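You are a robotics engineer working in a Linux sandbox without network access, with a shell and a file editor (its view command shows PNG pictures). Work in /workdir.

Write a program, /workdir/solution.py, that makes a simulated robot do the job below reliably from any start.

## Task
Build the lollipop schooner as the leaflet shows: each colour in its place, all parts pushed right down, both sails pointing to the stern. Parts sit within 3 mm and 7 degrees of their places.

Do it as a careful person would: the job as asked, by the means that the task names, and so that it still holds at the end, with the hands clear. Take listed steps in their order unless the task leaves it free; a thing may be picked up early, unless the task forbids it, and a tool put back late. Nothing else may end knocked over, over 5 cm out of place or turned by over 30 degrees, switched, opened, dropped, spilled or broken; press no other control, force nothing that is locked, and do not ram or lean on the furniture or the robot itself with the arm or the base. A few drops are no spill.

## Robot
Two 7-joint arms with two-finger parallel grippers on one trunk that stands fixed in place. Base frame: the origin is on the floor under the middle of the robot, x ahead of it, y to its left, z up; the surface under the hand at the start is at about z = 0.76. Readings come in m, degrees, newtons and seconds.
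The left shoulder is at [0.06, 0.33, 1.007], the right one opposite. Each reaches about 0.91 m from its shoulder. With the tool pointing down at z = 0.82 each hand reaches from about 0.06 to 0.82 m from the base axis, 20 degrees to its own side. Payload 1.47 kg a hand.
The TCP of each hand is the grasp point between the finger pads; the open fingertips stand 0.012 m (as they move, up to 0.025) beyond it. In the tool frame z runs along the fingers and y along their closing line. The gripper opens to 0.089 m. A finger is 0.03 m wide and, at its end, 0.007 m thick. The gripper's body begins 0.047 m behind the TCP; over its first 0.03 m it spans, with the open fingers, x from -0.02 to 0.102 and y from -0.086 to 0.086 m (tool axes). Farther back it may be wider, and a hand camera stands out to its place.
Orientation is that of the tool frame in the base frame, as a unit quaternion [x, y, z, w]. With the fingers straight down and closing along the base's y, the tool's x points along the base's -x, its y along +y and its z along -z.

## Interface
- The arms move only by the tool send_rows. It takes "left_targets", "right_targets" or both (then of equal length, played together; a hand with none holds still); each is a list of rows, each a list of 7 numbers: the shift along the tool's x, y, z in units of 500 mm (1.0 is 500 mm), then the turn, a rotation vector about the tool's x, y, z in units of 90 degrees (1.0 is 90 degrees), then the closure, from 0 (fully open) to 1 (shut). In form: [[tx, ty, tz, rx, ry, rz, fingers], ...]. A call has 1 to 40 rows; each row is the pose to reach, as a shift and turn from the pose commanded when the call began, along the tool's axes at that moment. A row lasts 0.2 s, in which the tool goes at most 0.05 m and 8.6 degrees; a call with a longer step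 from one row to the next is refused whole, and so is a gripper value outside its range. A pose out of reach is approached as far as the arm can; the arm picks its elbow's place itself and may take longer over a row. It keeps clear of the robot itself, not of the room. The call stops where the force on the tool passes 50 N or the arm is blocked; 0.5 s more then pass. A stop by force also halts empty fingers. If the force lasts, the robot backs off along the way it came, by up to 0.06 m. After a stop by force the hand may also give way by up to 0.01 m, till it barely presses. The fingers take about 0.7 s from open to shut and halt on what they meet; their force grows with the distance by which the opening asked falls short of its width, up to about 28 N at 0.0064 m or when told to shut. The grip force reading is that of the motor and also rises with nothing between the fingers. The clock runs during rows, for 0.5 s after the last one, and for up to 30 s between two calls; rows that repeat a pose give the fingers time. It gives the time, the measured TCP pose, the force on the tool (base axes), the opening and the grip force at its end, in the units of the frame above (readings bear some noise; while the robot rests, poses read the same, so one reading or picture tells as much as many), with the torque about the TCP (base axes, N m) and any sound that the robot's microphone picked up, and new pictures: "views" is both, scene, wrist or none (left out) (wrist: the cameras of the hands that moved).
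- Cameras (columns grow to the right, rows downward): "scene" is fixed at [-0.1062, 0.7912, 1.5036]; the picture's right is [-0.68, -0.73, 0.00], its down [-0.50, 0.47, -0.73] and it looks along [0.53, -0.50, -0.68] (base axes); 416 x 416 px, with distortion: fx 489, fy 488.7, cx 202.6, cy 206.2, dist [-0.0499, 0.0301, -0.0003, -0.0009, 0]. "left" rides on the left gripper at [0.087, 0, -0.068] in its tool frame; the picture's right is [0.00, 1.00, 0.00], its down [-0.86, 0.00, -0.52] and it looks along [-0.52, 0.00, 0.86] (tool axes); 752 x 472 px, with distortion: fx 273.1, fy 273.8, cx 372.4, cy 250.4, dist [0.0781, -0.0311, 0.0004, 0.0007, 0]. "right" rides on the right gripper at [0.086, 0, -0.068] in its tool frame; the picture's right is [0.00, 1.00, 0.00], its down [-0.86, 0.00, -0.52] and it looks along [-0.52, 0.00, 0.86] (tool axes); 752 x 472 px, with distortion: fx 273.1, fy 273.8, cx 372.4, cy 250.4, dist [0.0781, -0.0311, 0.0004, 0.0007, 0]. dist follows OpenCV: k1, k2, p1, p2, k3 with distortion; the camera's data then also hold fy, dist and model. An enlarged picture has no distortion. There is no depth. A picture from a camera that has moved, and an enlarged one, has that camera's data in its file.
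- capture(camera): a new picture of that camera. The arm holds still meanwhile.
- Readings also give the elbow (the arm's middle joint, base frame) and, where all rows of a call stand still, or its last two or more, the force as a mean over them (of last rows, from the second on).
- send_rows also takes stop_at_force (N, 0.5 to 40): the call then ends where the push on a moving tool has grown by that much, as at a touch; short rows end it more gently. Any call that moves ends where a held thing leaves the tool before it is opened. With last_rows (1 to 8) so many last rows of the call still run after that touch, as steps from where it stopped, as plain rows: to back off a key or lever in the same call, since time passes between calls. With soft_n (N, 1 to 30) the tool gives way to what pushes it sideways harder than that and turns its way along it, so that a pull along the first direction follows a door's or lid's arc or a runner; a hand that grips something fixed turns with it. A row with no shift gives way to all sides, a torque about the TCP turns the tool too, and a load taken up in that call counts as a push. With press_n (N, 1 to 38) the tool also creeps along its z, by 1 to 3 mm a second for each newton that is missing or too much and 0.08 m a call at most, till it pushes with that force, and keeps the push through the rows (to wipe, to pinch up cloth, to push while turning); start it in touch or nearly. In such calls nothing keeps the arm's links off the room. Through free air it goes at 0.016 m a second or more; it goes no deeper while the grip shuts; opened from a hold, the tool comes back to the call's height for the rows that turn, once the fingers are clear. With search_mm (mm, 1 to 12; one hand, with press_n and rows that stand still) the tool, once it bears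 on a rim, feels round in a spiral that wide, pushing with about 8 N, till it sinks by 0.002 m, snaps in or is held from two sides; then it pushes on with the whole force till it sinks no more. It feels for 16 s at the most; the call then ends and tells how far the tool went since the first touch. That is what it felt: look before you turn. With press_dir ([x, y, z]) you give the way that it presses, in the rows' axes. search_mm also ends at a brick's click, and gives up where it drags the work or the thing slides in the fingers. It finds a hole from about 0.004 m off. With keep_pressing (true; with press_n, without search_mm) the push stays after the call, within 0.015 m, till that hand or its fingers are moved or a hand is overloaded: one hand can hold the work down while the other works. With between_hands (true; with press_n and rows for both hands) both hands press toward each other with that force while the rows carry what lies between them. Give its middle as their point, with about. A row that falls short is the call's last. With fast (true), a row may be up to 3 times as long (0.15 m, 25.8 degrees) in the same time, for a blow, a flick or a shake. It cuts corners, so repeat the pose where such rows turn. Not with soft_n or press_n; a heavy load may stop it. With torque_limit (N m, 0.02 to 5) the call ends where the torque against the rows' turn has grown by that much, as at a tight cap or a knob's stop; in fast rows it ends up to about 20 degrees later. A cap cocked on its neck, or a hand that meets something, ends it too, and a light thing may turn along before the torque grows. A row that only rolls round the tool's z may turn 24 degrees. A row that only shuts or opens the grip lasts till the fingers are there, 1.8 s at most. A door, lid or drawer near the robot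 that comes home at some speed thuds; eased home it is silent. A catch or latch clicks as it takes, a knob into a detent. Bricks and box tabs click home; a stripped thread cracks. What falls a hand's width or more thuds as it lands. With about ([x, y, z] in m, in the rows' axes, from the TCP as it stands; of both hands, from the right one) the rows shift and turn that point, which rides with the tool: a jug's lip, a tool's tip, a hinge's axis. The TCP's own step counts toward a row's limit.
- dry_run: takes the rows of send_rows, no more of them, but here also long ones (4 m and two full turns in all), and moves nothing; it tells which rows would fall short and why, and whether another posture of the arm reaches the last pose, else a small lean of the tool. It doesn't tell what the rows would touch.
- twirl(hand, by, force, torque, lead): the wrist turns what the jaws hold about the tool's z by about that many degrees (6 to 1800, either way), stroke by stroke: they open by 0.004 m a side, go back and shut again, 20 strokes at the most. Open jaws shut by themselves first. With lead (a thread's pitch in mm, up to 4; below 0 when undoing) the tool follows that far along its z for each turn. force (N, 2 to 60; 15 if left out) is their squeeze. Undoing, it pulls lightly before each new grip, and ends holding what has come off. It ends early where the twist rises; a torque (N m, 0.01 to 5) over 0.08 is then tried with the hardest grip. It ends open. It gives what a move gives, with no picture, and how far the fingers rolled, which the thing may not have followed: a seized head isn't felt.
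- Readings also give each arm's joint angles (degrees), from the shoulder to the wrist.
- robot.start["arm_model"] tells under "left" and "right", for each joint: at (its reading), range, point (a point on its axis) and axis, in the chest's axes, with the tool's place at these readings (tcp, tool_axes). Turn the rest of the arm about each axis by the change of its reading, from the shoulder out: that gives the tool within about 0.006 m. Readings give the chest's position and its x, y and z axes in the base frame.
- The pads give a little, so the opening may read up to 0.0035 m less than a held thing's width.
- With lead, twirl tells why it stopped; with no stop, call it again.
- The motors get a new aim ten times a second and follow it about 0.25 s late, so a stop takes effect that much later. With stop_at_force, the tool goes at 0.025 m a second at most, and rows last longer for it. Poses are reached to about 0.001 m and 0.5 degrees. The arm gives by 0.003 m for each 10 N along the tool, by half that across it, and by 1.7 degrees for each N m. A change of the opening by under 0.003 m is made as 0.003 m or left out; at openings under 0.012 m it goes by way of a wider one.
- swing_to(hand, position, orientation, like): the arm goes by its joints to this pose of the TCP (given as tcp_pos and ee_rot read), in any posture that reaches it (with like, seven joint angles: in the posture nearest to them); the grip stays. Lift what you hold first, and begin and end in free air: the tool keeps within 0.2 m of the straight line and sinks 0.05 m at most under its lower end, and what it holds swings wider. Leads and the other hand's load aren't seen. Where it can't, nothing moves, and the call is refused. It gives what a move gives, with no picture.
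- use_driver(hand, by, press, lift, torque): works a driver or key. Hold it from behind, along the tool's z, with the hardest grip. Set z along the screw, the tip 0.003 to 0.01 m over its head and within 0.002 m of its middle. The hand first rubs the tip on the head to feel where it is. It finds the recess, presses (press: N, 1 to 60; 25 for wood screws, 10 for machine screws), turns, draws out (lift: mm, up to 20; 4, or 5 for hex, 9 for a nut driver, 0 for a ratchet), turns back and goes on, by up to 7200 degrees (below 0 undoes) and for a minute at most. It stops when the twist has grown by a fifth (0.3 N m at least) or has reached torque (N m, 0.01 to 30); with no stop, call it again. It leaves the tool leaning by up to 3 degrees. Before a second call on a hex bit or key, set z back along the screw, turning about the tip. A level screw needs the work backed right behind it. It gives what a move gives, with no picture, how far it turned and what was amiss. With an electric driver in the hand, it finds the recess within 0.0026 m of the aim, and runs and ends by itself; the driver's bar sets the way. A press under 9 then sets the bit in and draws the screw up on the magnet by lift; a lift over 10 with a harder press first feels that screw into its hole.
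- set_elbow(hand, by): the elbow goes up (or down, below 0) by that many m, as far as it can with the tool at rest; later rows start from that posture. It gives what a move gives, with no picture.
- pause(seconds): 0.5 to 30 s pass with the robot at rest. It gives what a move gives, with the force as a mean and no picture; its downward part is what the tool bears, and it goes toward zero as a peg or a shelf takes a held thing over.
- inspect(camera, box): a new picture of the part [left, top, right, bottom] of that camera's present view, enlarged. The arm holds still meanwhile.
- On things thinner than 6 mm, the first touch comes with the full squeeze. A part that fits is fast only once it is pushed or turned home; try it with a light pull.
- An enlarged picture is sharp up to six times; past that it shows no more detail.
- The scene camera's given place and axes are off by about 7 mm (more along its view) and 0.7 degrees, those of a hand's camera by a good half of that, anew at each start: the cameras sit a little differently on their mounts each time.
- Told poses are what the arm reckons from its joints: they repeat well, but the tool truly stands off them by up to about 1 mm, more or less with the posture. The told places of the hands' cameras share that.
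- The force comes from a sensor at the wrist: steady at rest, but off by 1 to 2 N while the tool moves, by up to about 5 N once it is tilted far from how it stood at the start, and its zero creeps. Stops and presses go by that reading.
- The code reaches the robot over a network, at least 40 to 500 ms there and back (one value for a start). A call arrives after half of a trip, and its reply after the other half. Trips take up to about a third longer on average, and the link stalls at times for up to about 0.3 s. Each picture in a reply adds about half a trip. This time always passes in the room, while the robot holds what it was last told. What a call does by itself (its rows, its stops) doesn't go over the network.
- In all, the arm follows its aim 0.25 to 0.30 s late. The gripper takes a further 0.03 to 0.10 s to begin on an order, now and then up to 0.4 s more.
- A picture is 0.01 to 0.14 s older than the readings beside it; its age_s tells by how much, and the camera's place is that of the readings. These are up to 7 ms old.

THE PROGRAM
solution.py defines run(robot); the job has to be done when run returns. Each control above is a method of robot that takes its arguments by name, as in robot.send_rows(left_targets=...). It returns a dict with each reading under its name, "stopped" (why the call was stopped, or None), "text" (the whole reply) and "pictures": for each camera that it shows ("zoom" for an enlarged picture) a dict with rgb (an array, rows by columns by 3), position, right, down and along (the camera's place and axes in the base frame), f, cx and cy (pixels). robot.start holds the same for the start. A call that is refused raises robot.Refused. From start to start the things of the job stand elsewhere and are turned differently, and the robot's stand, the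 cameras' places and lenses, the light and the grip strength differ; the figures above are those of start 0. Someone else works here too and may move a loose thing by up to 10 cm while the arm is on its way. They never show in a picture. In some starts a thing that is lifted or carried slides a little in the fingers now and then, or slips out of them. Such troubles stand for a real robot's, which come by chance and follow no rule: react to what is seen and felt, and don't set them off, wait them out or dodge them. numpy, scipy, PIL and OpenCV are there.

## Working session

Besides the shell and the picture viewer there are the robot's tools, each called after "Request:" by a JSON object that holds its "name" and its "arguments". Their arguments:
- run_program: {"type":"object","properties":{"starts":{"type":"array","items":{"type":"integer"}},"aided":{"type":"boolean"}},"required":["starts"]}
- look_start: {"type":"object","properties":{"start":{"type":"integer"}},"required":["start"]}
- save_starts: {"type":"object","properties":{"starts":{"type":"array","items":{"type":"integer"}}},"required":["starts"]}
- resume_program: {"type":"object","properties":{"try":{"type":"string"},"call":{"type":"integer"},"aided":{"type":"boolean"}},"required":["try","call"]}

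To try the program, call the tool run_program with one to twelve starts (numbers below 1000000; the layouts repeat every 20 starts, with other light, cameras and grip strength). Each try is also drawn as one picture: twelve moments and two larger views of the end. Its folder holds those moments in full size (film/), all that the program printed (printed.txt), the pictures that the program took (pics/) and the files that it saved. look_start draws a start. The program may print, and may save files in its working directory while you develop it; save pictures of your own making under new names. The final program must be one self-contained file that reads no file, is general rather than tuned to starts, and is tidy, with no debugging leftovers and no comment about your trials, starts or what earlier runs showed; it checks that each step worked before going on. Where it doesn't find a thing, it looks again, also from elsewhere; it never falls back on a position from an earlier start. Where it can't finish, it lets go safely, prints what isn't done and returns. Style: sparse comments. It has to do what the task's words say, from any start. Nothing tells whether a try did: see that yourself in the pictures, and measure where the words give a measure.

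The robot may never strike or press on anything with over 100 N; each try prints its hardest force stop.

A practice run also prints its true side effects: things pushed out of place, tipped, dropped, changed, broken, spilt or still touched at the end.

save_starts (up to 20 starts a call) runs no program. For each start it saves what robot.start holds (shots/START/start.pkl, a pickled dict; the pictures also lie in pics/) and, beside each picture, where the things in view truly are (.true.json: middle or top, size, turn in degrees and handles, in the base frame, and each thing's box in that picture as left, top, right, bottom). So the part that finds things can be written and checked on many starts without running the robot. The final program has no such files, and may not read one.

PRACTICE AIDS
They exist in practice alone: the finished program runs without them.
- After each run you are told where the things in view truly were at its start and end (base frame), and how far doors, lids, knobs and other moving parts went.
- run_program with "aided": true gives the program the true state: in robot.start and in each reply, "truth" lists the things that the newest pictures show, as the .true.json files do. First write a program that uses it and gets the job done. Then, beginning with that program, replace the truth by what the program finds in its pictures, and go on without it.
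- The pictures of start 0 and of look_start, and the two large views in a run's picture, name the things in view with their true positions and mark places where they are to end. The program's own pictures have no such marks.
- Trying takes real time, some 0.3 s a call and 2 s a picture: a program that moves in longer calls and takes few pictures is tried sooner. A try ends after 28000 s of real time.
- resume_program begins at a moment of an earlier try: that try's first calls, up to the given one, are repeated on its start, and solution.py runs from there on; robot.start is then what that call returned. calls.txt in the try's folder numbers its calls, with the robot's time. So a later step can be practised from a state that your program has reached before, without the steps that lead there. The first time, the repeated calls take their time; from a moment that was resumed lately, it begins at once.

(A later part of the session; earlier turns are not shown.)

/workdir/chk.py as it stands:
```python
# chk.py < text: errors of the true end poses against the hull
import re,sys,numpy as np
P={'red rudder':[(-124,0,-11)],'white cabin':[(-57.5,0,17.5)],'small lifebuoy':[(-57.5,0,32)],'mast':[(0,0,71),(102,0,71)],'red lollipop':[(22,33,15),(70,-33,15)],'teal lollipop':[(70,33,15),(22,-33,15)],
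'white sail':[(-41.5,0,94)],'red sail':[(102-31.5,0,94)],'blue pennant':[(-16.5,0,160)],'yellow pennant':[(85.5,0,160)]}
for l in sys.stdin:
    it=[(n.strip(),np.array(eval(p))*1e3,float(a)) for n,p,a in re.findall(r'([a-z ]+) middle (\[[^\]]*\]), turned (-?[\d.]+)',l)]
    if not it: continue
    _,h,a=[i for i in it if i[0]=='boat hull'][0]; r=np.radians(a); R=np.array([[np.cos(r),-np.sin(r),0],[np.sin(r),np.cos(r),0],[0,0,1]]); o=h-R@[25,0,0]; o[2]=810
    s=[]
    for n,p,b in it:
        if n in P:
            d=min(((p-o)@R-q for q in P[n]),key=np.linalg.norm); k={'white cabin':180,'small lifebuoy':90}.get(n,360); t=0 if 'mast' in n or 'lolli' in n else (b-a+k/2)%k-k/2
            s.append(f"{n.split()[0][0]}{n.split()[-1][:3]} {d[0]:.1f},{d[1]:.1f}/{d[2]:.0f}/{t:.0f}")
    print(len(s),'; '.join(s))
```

```bash
cd /workdir; cp solution.py /tmp/solution_064.py; cat > /tmp/ends.txt <<'E'
boat hull middle [0.454, 0.245, 0.789], turned 10.0 degrees; mast middle [0.429, 0.241, 0.881], turned -119.0 degrees; red sail middle [0.498, 0.252, 0.904], turned 11.0 degrees; yellow pennant middle [0.512, 0.256, 0.969], turned 8.0 degrees; mast middle [0.529, 0.258, 0.881], turned -114.0 degrees; white sail middle [0.388, 0.232, 0.904], turned 12.0 degrees; blue pennant middle [0.412, 0.237, 0.97], turned 10.0 degrees; red lollipop middle [0.505, 0.22, 0.825], turned -46.0 degrees; teal lollipop middle [0.456, 0.213, 0.825], turned 153.0 degrees; teal lollipop middle [0.493, 0.285, 0.825], turned -38.0 degrees; red lollipop middle [0.446, 0.277, 0.825], turned 126.0 degrees; white cabin middle [0.372, 0.231, 0.827], turned 10.0 degrees; small lifebuoy middle [0.372, 0.231, 0.842], turned -170.0 degrees; red rudder middle [0.306, 0.219, 0.799], turned 10.0 degrees
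boat hull middle [0.417, 0.192, 0.789], turned 62.0 degrees; mast middle [0.453, 0.259, 0.881], turned -131.0 degrees; red sail middle [0.438, 0.231, 0.904], turned 62.0 degrees; yellow pennant middle [0.445, 0.245, 0.969], turned 61.0 degrees; mast middle [0.405, 0.17, 0.881], turned -130.0 degrees; white sail middle [0.386, 0.132, 0.904], turned 63.0 degrees; blue pennant middle [0.397, 0.155, 0.97], turned 61.0 degrees; red lollipop middle [0.386, 0.206, 0.825], turned 124.0 degrees; teal lollipop middle [0.444, 0.173, 0.825], turned 160.0 degrees; teal lollipop middle [0.408, 0.248, 0.825], turned -144.0 degrees; red lollipop middle [0.466, 0.216, 0.825], turned -171.0 degrees; white cabin middle [0.378, 0.119, 0.827], turned -118.0 degrees; small lifebuoy middle [0.378, 0.119, 0.842], turned 151.0 degrees; red rudder middle [0.345, 0.06, 0.799], turned 61.0 degrees
boat hull middle [0.513, 0.2, 0.789], turned -95.0 degrees; mast middle [0.516, 0.225, 0.881], turned -128.0 degrees; red sail middle [0.51, 0.155, 0.905], turned -95.0 degrees; yellow pennant middle [0.508, 0.14, 0.97], turned -93.0 degrees; mast middle [0.507, 0.123, 0.881], turned -120.0 degrees; white sail middle [0.521, 0.267, 0.904], turned -98.0 degrees; blue pennant middle [0.517, 0.242, 0.97], turned -94.0 degrees; red lollipop middle [0.478, 0.157, 0.825], turned 141.0 degrees; teal lollipop middle [0.543, 0.151, 0.825], turned 21.0 degrees; teal lollipop middle [0.481, 0.206, 0.825], turned 118.0 degrees; red lollipop middle [0.547, 0.2, 0.825], turned 122.0 degrees; white cabin middle [0.52, 0.283, 0.827], turned -95.0 degrees; small lifebuoy middle [0.521, 0.283, 0.842], turned 176.0 degrees; red rudder middle [0.526, 0.349, 0.799], turned -95.0 degrees
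boat hull middle [0.536, 0.223, 0.789], turned -89.0 degrees; mast middle [0.538, 0.146, 0.881], turned -88.0 degrees; red sail middle [0.538, 0.179, 0.904], turned -90.0 degrees; yellow pennant middle [0.537, 0.164, 0.97], turned -90.0 degrees; mast middle [0.536, 0.249, 0.881], turned -121.0 degrees; white sail middle [0.534, 0.291, 0.904], turned -87.0 degrees; blue pennant middle [0.535, 0.266, 0.969], turned -87.0 degrees; red lollipop middle [0.568, 0.227, 0.825], turned 43.0 degrees; teal lollipop middle [0.569, 0.179, 0.825], turned 75.0 degrees; teal lollipop middle [0.504, 0.225, 0.825], turned 110.0 degrees; red lollipop middle [0.504, 0.178, 0.825], turned 147.0 degrees; white cabin middle [0.535, 0.305, 0.827], turned -89.0 degrees; small lifebuoy middle [0.535, 0.306, 0.842], turned 91.0 degrees; red rudder middle [0.534, 0.372, 0.799], turned -89.0 degrees
boat hull middle [0.553, 0.074, 0.789], turned 6.0 degrees; mast middle [0.63, 0.081, 0.881], turned -118.0 degrees; red sail middle [0.598, 0.079, 0.904], turned 5.0 degrees; yellow pennant middle [0.613, 0.079, 0.969], turned 7.0 degrees; mast middle [0.528, 0.071, 0.881], turned -118.0 degrees; white sail middle [0.486, 0.065, 0.904], turned 8.0 degrees; blue pennant middle [0.511, 0.069, 0.97], turned 6.0 degrees; red lollipop middle [0.548, 0.107, 0.825], turned 86.0 degrees; teal lollipop middle [0.595, 0.11, 0.825], turned 44.0 degrees; teal lollipop middle [0.553, 0.041, 0.825], turned -80.0 degrees; red lollipop middle [0.601, 0.045, 0.825], turned -122.0 degrees; white cabin middle [0.47, 0.066, 0.827], turned -175.0 degrees; small lifebuoy middle [0.47, 0.066, 0.842], turned 5.0 degrees; red rudder middle [0.404, 0.06, 0.799], turned 5.0 degrees
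boat hull middle [0.454, 0.104, 0.789], turned -173.0 degrees; mast middle [0.378, 0.094, 0.881], turned -129.0 degrees; red sail middle [0.409, 0.098, 0.905], turned -173.0 degrees; yellow pennant middle [0.394, 0.096, 0.97], turned -173.0 degrees; mast middle [0.479, 0.107, 0.881], turned -115.0 degrees; white sail middle [0.521, 0.111, 0.904], turned -174.0 degrees; blue pennant middle [0.497, 0.109, 0.969], turned -173.0 degrees; red lollipop middle [0.405, 0.131, 0.825], turned 3.0 degrees; teal lollipop middle [0.452, 0.136, 0.825], turned 64.0 degrees; teal lollipop middle [0.414, 0.065, 0.825], turned 152.0 degrees; red lollipop middle [0.461, 0.072, 0.825], turned 81.0 degrees; white cabin middle [0.536, 0.114, 0.827], turned -172.0 degrees; small lifebuoy middle [0.536, 0.114, 0.842], turned -173.0 degrees; red rudder middle [0.603, 0.123, 0.8], turned -173.0 degrees
boat hull middle [0.427, 0.098, 0.789], turned -112.0 degrees; mast middle [0.436, 0.122, 0.881], turned -138.0 degrees; red sail middle [0.41, 0.057, 0.904], turned -112.0 degrees; yellow pennant middle [0.405, 0.043, 0.97], turned -112.0 degrees; mast middle [0.399, 0.027, 0.881], turned -160.0 degrees; white sail middle [0.453, 0.161, 0.904], turned -113.0 degrees; blue pennant middle [0.442, 0.138, 0.97], turned -112.0 degrees; red lollipop middle [0.458, 0.09, 0.825], turned 148.0 degrees; teal lollipop middle [0.441, 0.045, 0.825], turned 7.0 degrees; teal lollipop middle [0.397, 0.114, 0.825], turned 76.0 degrees; red lollipop middle [0.379, 0.069, 0.825], turned -160.0 degrees; white cabin middle [0.457, 0.175, 0.827], turned 68.0 degrees; small lifebuoy middle [0.457, 0.175, 0.842], turned 68.0 degrees; red rudder middle [0.482, 0.237, 0.799], turned -112.0 degrees
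boat hull middle [0.64, 0.055, 0.789], turned 97.0 degrees; mast middle [0.643, 0.029, 0.881], turned -150.0 degrees; red sail middle [0.635, 0.099, 0.905], turned 97.0 degrees; yellow pennant middle [0.633, 0.114, 0.97], turned 96.0 degrees; mast middle [0.631, 0.131, 0.881], turned -105.0 degrees; white sail middle [0.648, -0.013, 0.904], turned 97.0 degrees; blue pennant middle [0.645, 0.012, 0.97], turned 95.0 degrees; red lollipop middle [0.668, 0.102, 0.825], turned 74.0 degrees; teal lollipop middle [0.672, 0.055, 0.825], turned -138.0 degrees; teal lollipop middle [0.601, 0.094, 0.825], turned -154.0 degrees; red lollipop middle [0.607, 0.048, 0.825], turned -141.0 degrees; white cabin middle [0.649, -0.028, 0.827], turned 96.0 degrees; small lifebuoy middle [0.649, -0.028, 0.842], turned 6.0 degrees; red rudder middle [0.657, -0.094, 0.799], turned 98.0 degrees
boat hull middle [0.439, 0.089, 0.789], turned -94.0 degrees; mast middle [0.441, 0.116, 0.881], turned -130.0 degrees; red sail middle [0.435, 0.044, 0.904], turned -93.0 degrees; yellow pennant middle [0.434, 0.029, 0.97], turned -93.0 degrees; mast middle [0.433, 0.012, 0.881], turned -105.0 degrees; white sail middle [0.445, 0.158, 0.904], turned -95.0 degrees; blue pennant middle [0.443, 0.134, 0.969], turned -96.0 degrees; red lollipop middle [0.402, 0.048, 0.825], turned -82.0 degrees; teal lollipop middle [0.469, 0.042, 0.825], turned 176.0 degrees; teal lollipop middle [0.406, 0.095, 0.825], turned 111.0 degrees; red lollipop middle [0.473, 0.089, 0.825], turned 57.0 degrees; white cabin middle [0.446, 0.172, 0.827], turned -95.0 degrees; small lifebuoy middle [0.446, 0.171, 0.842], turned -3.0 degrees; red rudder middle [0.45, 0.239, 0.799], turned -94.0 degrees
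E
python3 chk.py < /tmp/ends.txt; for s in 242 249; do ls runs/064_start$s/pics/*.png | wc -l; ls runs/064_start$s/pics | grep png | tail -1; done; cat v/mont.py; grep -n "def turn_over" -B3 -A32 src/*.py | cut -d- -f3- | cut -c1-135
```

```text
13 mmas -0.3,0.4/0/0; rsai -1.0,-0.7/0/1; ypen -1.5,0.8/-1/-2; mmas -0.9,-0.2/0/0; wsai -0.8,-1.3/0/2; bpen -1.3,-0.6/0/0; rlol 0.9,-0.5/0/0; tlol -0.6,1.1/0/0; tlol 0.4,-0.4/0/0; rlol 0.7,-0.1/0/0; wcab -0.7,0.5/-0/0; slif -0.7,0.5/0/0; rrud -1.3,0.1/0/0
13 mmas -0.9,-0.3/0/0; rsai -1.2,-0.2/0/0; ypen -0.6,0.2/-1/-1; mmas -0.1,0.3/0/0; wsai -1.0,-0.8/0/1; bpen -0.6,0.3/0/-1; rlol 0.8,0.9/0/0; tlol -1.1,0.2/0/0; tlol 0.2,1.2/0/0; rlol -0.8,1.0/0/0; wcab -0.3,0.2/-0/0; slif -0.3,0.2/0/-1; rrud -1.4,1.6/0/-1
13 mmas -0.2,0.8/0/0; rsai -0.4,0.9/1/0; ypen -0.3,0.2/0/2; mmas 0.2,0.7/0/0; wsai -0.9,2.1/0/-3; bpen -0.7,0.3/0/1; rlol 0.9,1.9/0/0; tlol 1.2,1.2/0/0; tlol -0.2,0.6/0/0; rlol 0.0,0.9/0/0; wcab -0.8,-0.3/-0/0; slif -0.9,0.7/0/1; rrud -0.6,-0.0/0/0
13 mmas 0.0,0.7/0/0; rsai -1.5,1.2/0/-1; ypen -1.5,-0.0/0/-1; mmas -1.0,0.5/0/0; wsai -1.5,-0.8/0/2; bpen -1.5,-0.2/-1/2; rlol -0.4,-0.9/0/0; tlol -0.4,-0.8/0/0; tlol 0.4,1.0/0/0; rlol -0.6,0.2/0/0; wcab 0.5,0.4/-0/0; slif -0.5,0.4/0/0; rrud -0.0,0.6/0/0
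13 mmas 0.3,-1.1/0/0; rsai -0.2,0.3/0/-1; ypen -0.3,-1.3/-1/1; mmas -0.2,-0.4/0/0; wsai -1.1,-1.9/0/2; bpen -0.8,-0.6/0/0; rlol 1.5,0.3/0/0; tlol 0.5,-1.6/0/0; tlol -0.4,0.2/0/0; rlol -0.3,-0.9/0/0; wcab -0.9,0.7/-0/-1; slif -0.9,0.7/0/-1; rrud -0.6,1.7/0/-1
13 mmas -0.3,0.7/0/0; rsai -0.1,0.5/1/0; ypen 0.0,0.6/0/0; mmas -0.2,0.1/0/0; wsai -0.9,1.2/0/-1; bpen -1.8,0.3/-1/0; rlol 0.3,0.2/0/0; tlol 1.1,1.0/0/0; tlol -0.5,0.8/0/0; rlol -0.0,-0.4/0/0; wcab -0.1,0.1/-0/1; slif -0.1,0.1/0/0; rrud -1.2,-0.7/1/0
13 mmas -0.6,-0.6/0/0; rsai -1.1,-0.4/0/0; ypen -1.3,0.2/0/0; mmas -0.7,0.6/0/0; wsai -1.7,0.5/0/-1; bpen -1.2,-1.1/0/0; rlol -1.2,-1.3/0/0; tlol -1.1,-0.2/0/0; tlol -0.6,-0.8/0/0; rlol -0.1,-0.6/0/0; wcab -0.1,-1.0/-0/0; slif -0.1,-1.0/0/0; rrud -0.5,-1.1/0/0
13 mmas -1.2,0.2/0/0; rsai -1.2,-0.4/1/0; ypen -1.1,-0.2/0/-1; mmas -0.5,-0.3/0/0; wsai -2.0,0.3/0/0; bpen -1.8,0.3/0/-2; rlol -1.8,-0.5/0/0; tlol -0.9,1.2/0/0; tlol -1.5,1.0/0/0; rlol 0.1,0.6/0/0; wcab -1.0,1.2/-0/-1; slif -1.0,1.2/0/-1; rrud -1.0,1.3/0/1
13 mmas -2.1,0.1/0/0; rsai -0.3,-0.9/0/1; ypen -0.3,-0.8/0/1; mmas 0.2,-0.6/0/0; wsai -2.8,1.2/0/-1; bpen -3.7,0.9/-1/-2; rlol -1.5,-1.0/0/0; tlol -0.2,0.2/0/0; tlol -0.7,-0.3/0/0; rlol 0.6,0.9/0/0; wcab -0.8,1.2/-0/-1; slif 0.2,1.3/0/1; rrud -1.4,0.5/0/0
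291
992_zoom.png
255
984_left.png
import sys,glob,cv2,numpy as np,os
d=sys.argv[1]; a,b=int(sys.argv[2]),int(sys.argv[3])
fs=sorted([f for f in glob.glob(f'runs/{d}/pics/*.png') if a<=int(os.path.basename(f).split('_')[0])<=b],key=lambda f:int(os.path.basename(f).split('_')[0]))
W,H=400,300; ims=[]
for f in fs:
    im=cv2.imread(f); s=min(W/im.shape[1],H/im.shape[0]); im=cv2.resize(im,None,fx=s,fy=s,interpolation=cv2.INTER_AREA)
    c=np.zeros((H,W,3),np.uint8); c[:im.shape[0],:im.shape[1]]=im; cv2.putText(c,os.path.basename(f)[:-4],(4,18),0,0.6,(0,255,0),2); ims.append(c)
while len(ims)%4: ims.append(np.zeros((H,W,3),np.uint8))
cv2.imwrite('v/a.jpg',np.vstack([np.hstack(ims[i:i+4]) for i in range(0,len(ims),4)]),[1,88]); print(len(fs))
            foot=apply(t.T,-41*MM*Z*(k=='lollipop'))
            t.T=shifted(about(foot,twist(np.r_[0,0,0,RNG.normal(0,[lean,lean,0.012])]))@t.T,np.clip(RNG.normal(0,0.7,3),-1.4,1.4)*MM)
class V0: pass
src/dry.py:13:def turn_over(*a): return False
def picture(s,points=None):
    v=V0(); v.eye=s.camera().eye; return v
Arm.picture=picture
def shut(s,w): s.open(w); return True
Arm.shut=shut; Arm.grasps=lambda s,w:True
def locate(s,p): s.missing.remove(p); s.room.things.append(p)
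Builder.locate=locate
_sw=Mock.swing_to
def swing_to(s,hand,position,orientation,like):
    a=s.B.arms[hand=='right']; body=[Thing(t.kind,t.T,t.shape) for t in a.other.body()]; Q=np.linspace(a.q,np.radians(like),12)[1:]
    g=min(clearance(a.hand().shape,a.chain.forward(Q)[0],body,0.04).min(),min((t.distance(a.links(*a.chain.forward(Q)[1:])[:,2:],0.2)-L
    if g<0.028: EV.append(f'gap{g*1e3:.0f}@{sys._getframe(3).f_code.co_name[:4]}')
    return _sw(s,hand,position,orientation,like)
Mock.swing_to=swing_to
_watch=Scene.watch
def watch(s,arm,*a,**k):
    v=_watch(s,arm,*a,**k)
    if len(v)<2: EV.append('1v:'+a[1][0].kind[:3]+a[1][0].kind.split()[-1][0]+('' if arm.load else '*'))
    return v
Scene.watch=watch
def note(n):
    f=getattr(Builder,n)
    def g(s,*a,**k): EV.append(n.upper()); return f(s,*a,**k)
    setattr(Builder,n,g)
for n_ in ('pass_on','set_down','adjust'): note(n_)
def drag(s,p):
    for arm,q,T,shift,w in ways_to_push(s.arms,p):
        shift=shift/2 if w else shift-3*MM*unit(shift)
        EV.append(('ROLL' if w else 'PUSH')+':'+p.kind[:3]+p.kind.split()[-1][0]+str(round(norm(shift)*1e3))); arm.open(0); arm.travel(
    return False
Builder.push=drag
if __name__=='__main__':

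        return found


src/h_search.py:213:def turn_over(thing, views, scene):
    """A pennant has nearly the same outline either way up: turns it over if the dark hole shows at its other end."""
    if 'pennant' not in thing.kind:
        return False
    ring, others, doubt = np.array([level(a) for a in range(0, 360, 30)]), [t for t in scene if t is not thing], 0
    for view, (z, outward) in itertools.product(views, PENNANT_ENDS):
        points = apply(thing.T, MM * np.vstack([r * ring + z * Z for r in (1, 2.6, 5.3)]))
        facing = outward * thing.T[:3, 2] @ unit(view.eye - points[0])
        if facing > 0.35 and view.sees(points, others, 3).all():
            light = np.log(sample(view.rgb, view.project(points)[0]).sum(1) + 30).reshape(3, -1).mean(1)
            doubt += outward * facing * (np.clip(light[2] - light[:2].mean(), 0, 0.4) - 0.17)
    if doubt > 0.05:
        thing.T = thing.T @ about(10.5 * MM * Z, turn(X, 180))
    return doubt > 0.05

for n_ in 'survey look_over find_again locate plan pick close_on pass_on insert ease_down lower let_go mount verify see_load recover se
trace(Arm,'park')
_to=turn_over
src/zdev.py:90:def turn_over(t,*a):
    r=_to(t,*a)
    if r: log('FLIP',t.kind)
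    return r
_ho=hole_offset
def hole_offset(c,r,V,s):
    d=_ho(c,r,V,s); log('HOLE',d*1e3,[(round(heading(v.eye-c)),round(90-angle(v.eye-c,Z))) for v in V]); return d
_shut=Arm.shut
def shut(s,w):
    r=_shut(s,w)
    if not r: log('SHUT',s.width,s.squeeze)
    return r
Arm.shut=shut
_bo=Arm.back_out
def back_out(s):
    r=_bo(s); log('BACKOUT' if r else 'noroute',s.side); return r
Arm.back_out=back_out
class Cap(BaseException): pass
_attempt=Builder.attempt
def attempt(s,*a):
    if len(s.troubles)>=DEV.get('cap',5) or time.time()-DEV['t0']>2600: log('CAP'); dump(); raise Cap()
    def guarded(*b):
        try: return a[0](*b)
        except Trouble: raise
        except Exception: log('CRASH',traceback.format_exc()); dump(); raise
    return _attempt(s,guarded,*a[1:])
Builder.attempt=attempt
def run(robot):
    try:
        if 'left' not in robot.start.get('pictures',{}) or 'right' not in robot.start['pictures']:
            robot.start['pictures']={c:robot.capture(camera=c)['pictures'][c] for c in ('left','right')}
        B=Builder(Spy(robot))
        if os.path.exists('/workdir/hook.py'): exec(open('/workdir/hook.py').read(),dict(globals(),B=B,robot=robot))
```

View /workdir/runs/064_start242/film.png

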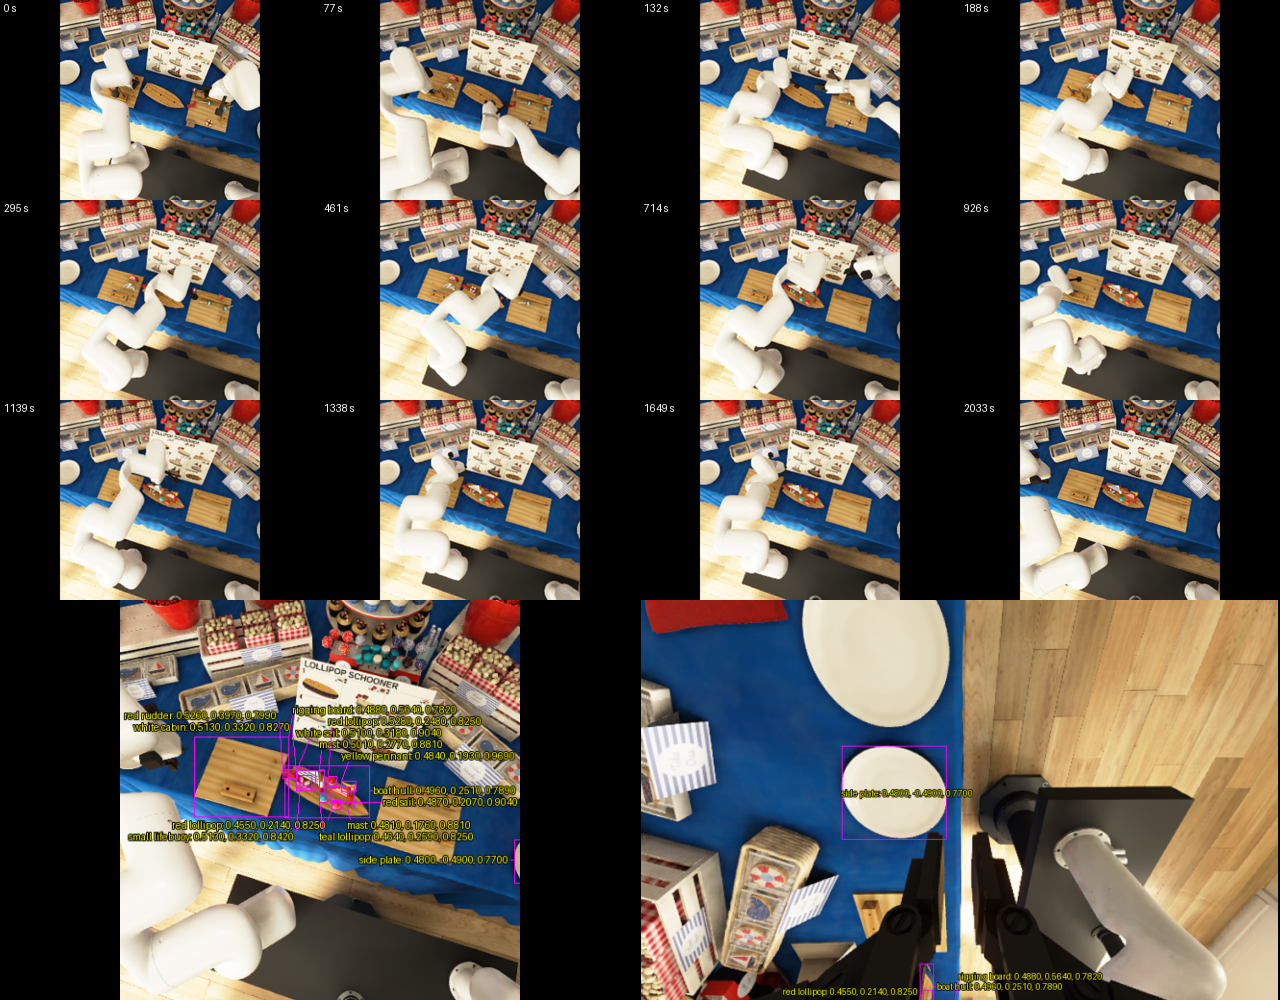

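```bash
cd /workdir && python3 - <<'E'
import glob,os,cv2,numpy as np
def mont(d,sel,out,cols=6):
    fs=sorted(glob.glob(f'runs/{d}/pics/*.png'),key=lambda f:int(os.path.basename(f).split('_')[0]))[sel]
    ims=[]
    for f in fs:
        c=cv2.resize(cv2.imread(f),(320,200),interpolation=cv2.INTER_AREA); cv2.putText(c,os.path.basename(f)[:-4],(4,16),0,0.55,(0,255,0),2); ims.append(c)
    while len(ims)%cols: ims.append(0*ims[0])
    cv2.imwrite(out,np.vstack([np.hstack(ims[i:i+cols]) for i in range(0,len(ims),cols)]),[1,85])
mont('064_start249',slice(-42,None),'v/a.jpg')
mont('064_start242',slice(-190,None,4),'v/b.jpg')
E
tail -95 runs/064_start249/calls.txt | awk '{printf "%s:%d:%s ",$1,$2,substr($4,1,4)}'
```

```text
831:1538:capt 832:1542:swin 833:1544:swin 834:1544:capt 835:1546:swin 836:1546:capt 837:1549:swin 838:1549:capt 839:1554:insp 840:1558:swin 841:1559:swin 842:1561:swin 843:1563:swin 844:1564:swin 845:1564:insp 846:1564:insp 847:1567:swin 848:1567:insp 849:1571:swin 850:1572:swin 851:1574:send 852:1575:send 853:1577:swin 854:1579:swin 855:1580:swin 856:1580:insp 857:1583:send 858:1584:send 859:1585:send 860:1587:send 861:1588:send 862:1590:send 863:1590:insp 864:1593:swin 865:1593:insp 866:1595:swin 867:1596:send 868:1597:send 869:1600:swin 870:1601:swin 871:1601:capt 872:1604:swin 873:1606:swin 874:1607:capt 875:1609:swin 876:1609:capt 877:1613:swin 878:1613:capt 879:1619:swin 880:1621:send 881:1622:swin 882:1624:swin 883:1624:insp 884:1629:send 885:1630:send 886:1632:send 887:1634:send 888:1635:send 889:1637:send 890:1640:swin 891:1640:insp 892:1644:send 893:1645:send 894:1648:send 895:1650:send 896:1651:send 897:1653:send 898:1656:swin 899:1659:swin 900:1659:capt 901:1662:swin 902:1662:capt 903:1665:swin 904:1665:capt 905:1671:swin 906:1671:capt 907:1675:swin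 908:1678:swin 909:1678:insp 910:1682:send 911:1683:send 912:1685:send 913:1687:send 914:1688:send 915:1691:send 916:1693:swin 917:1695:swin 918:1695:capt 919:1698:swin 920:1698:capt 921:1701:swin 922:1701:capt 923:1706:swin 924:1706:capt 925:1709:swin 
```

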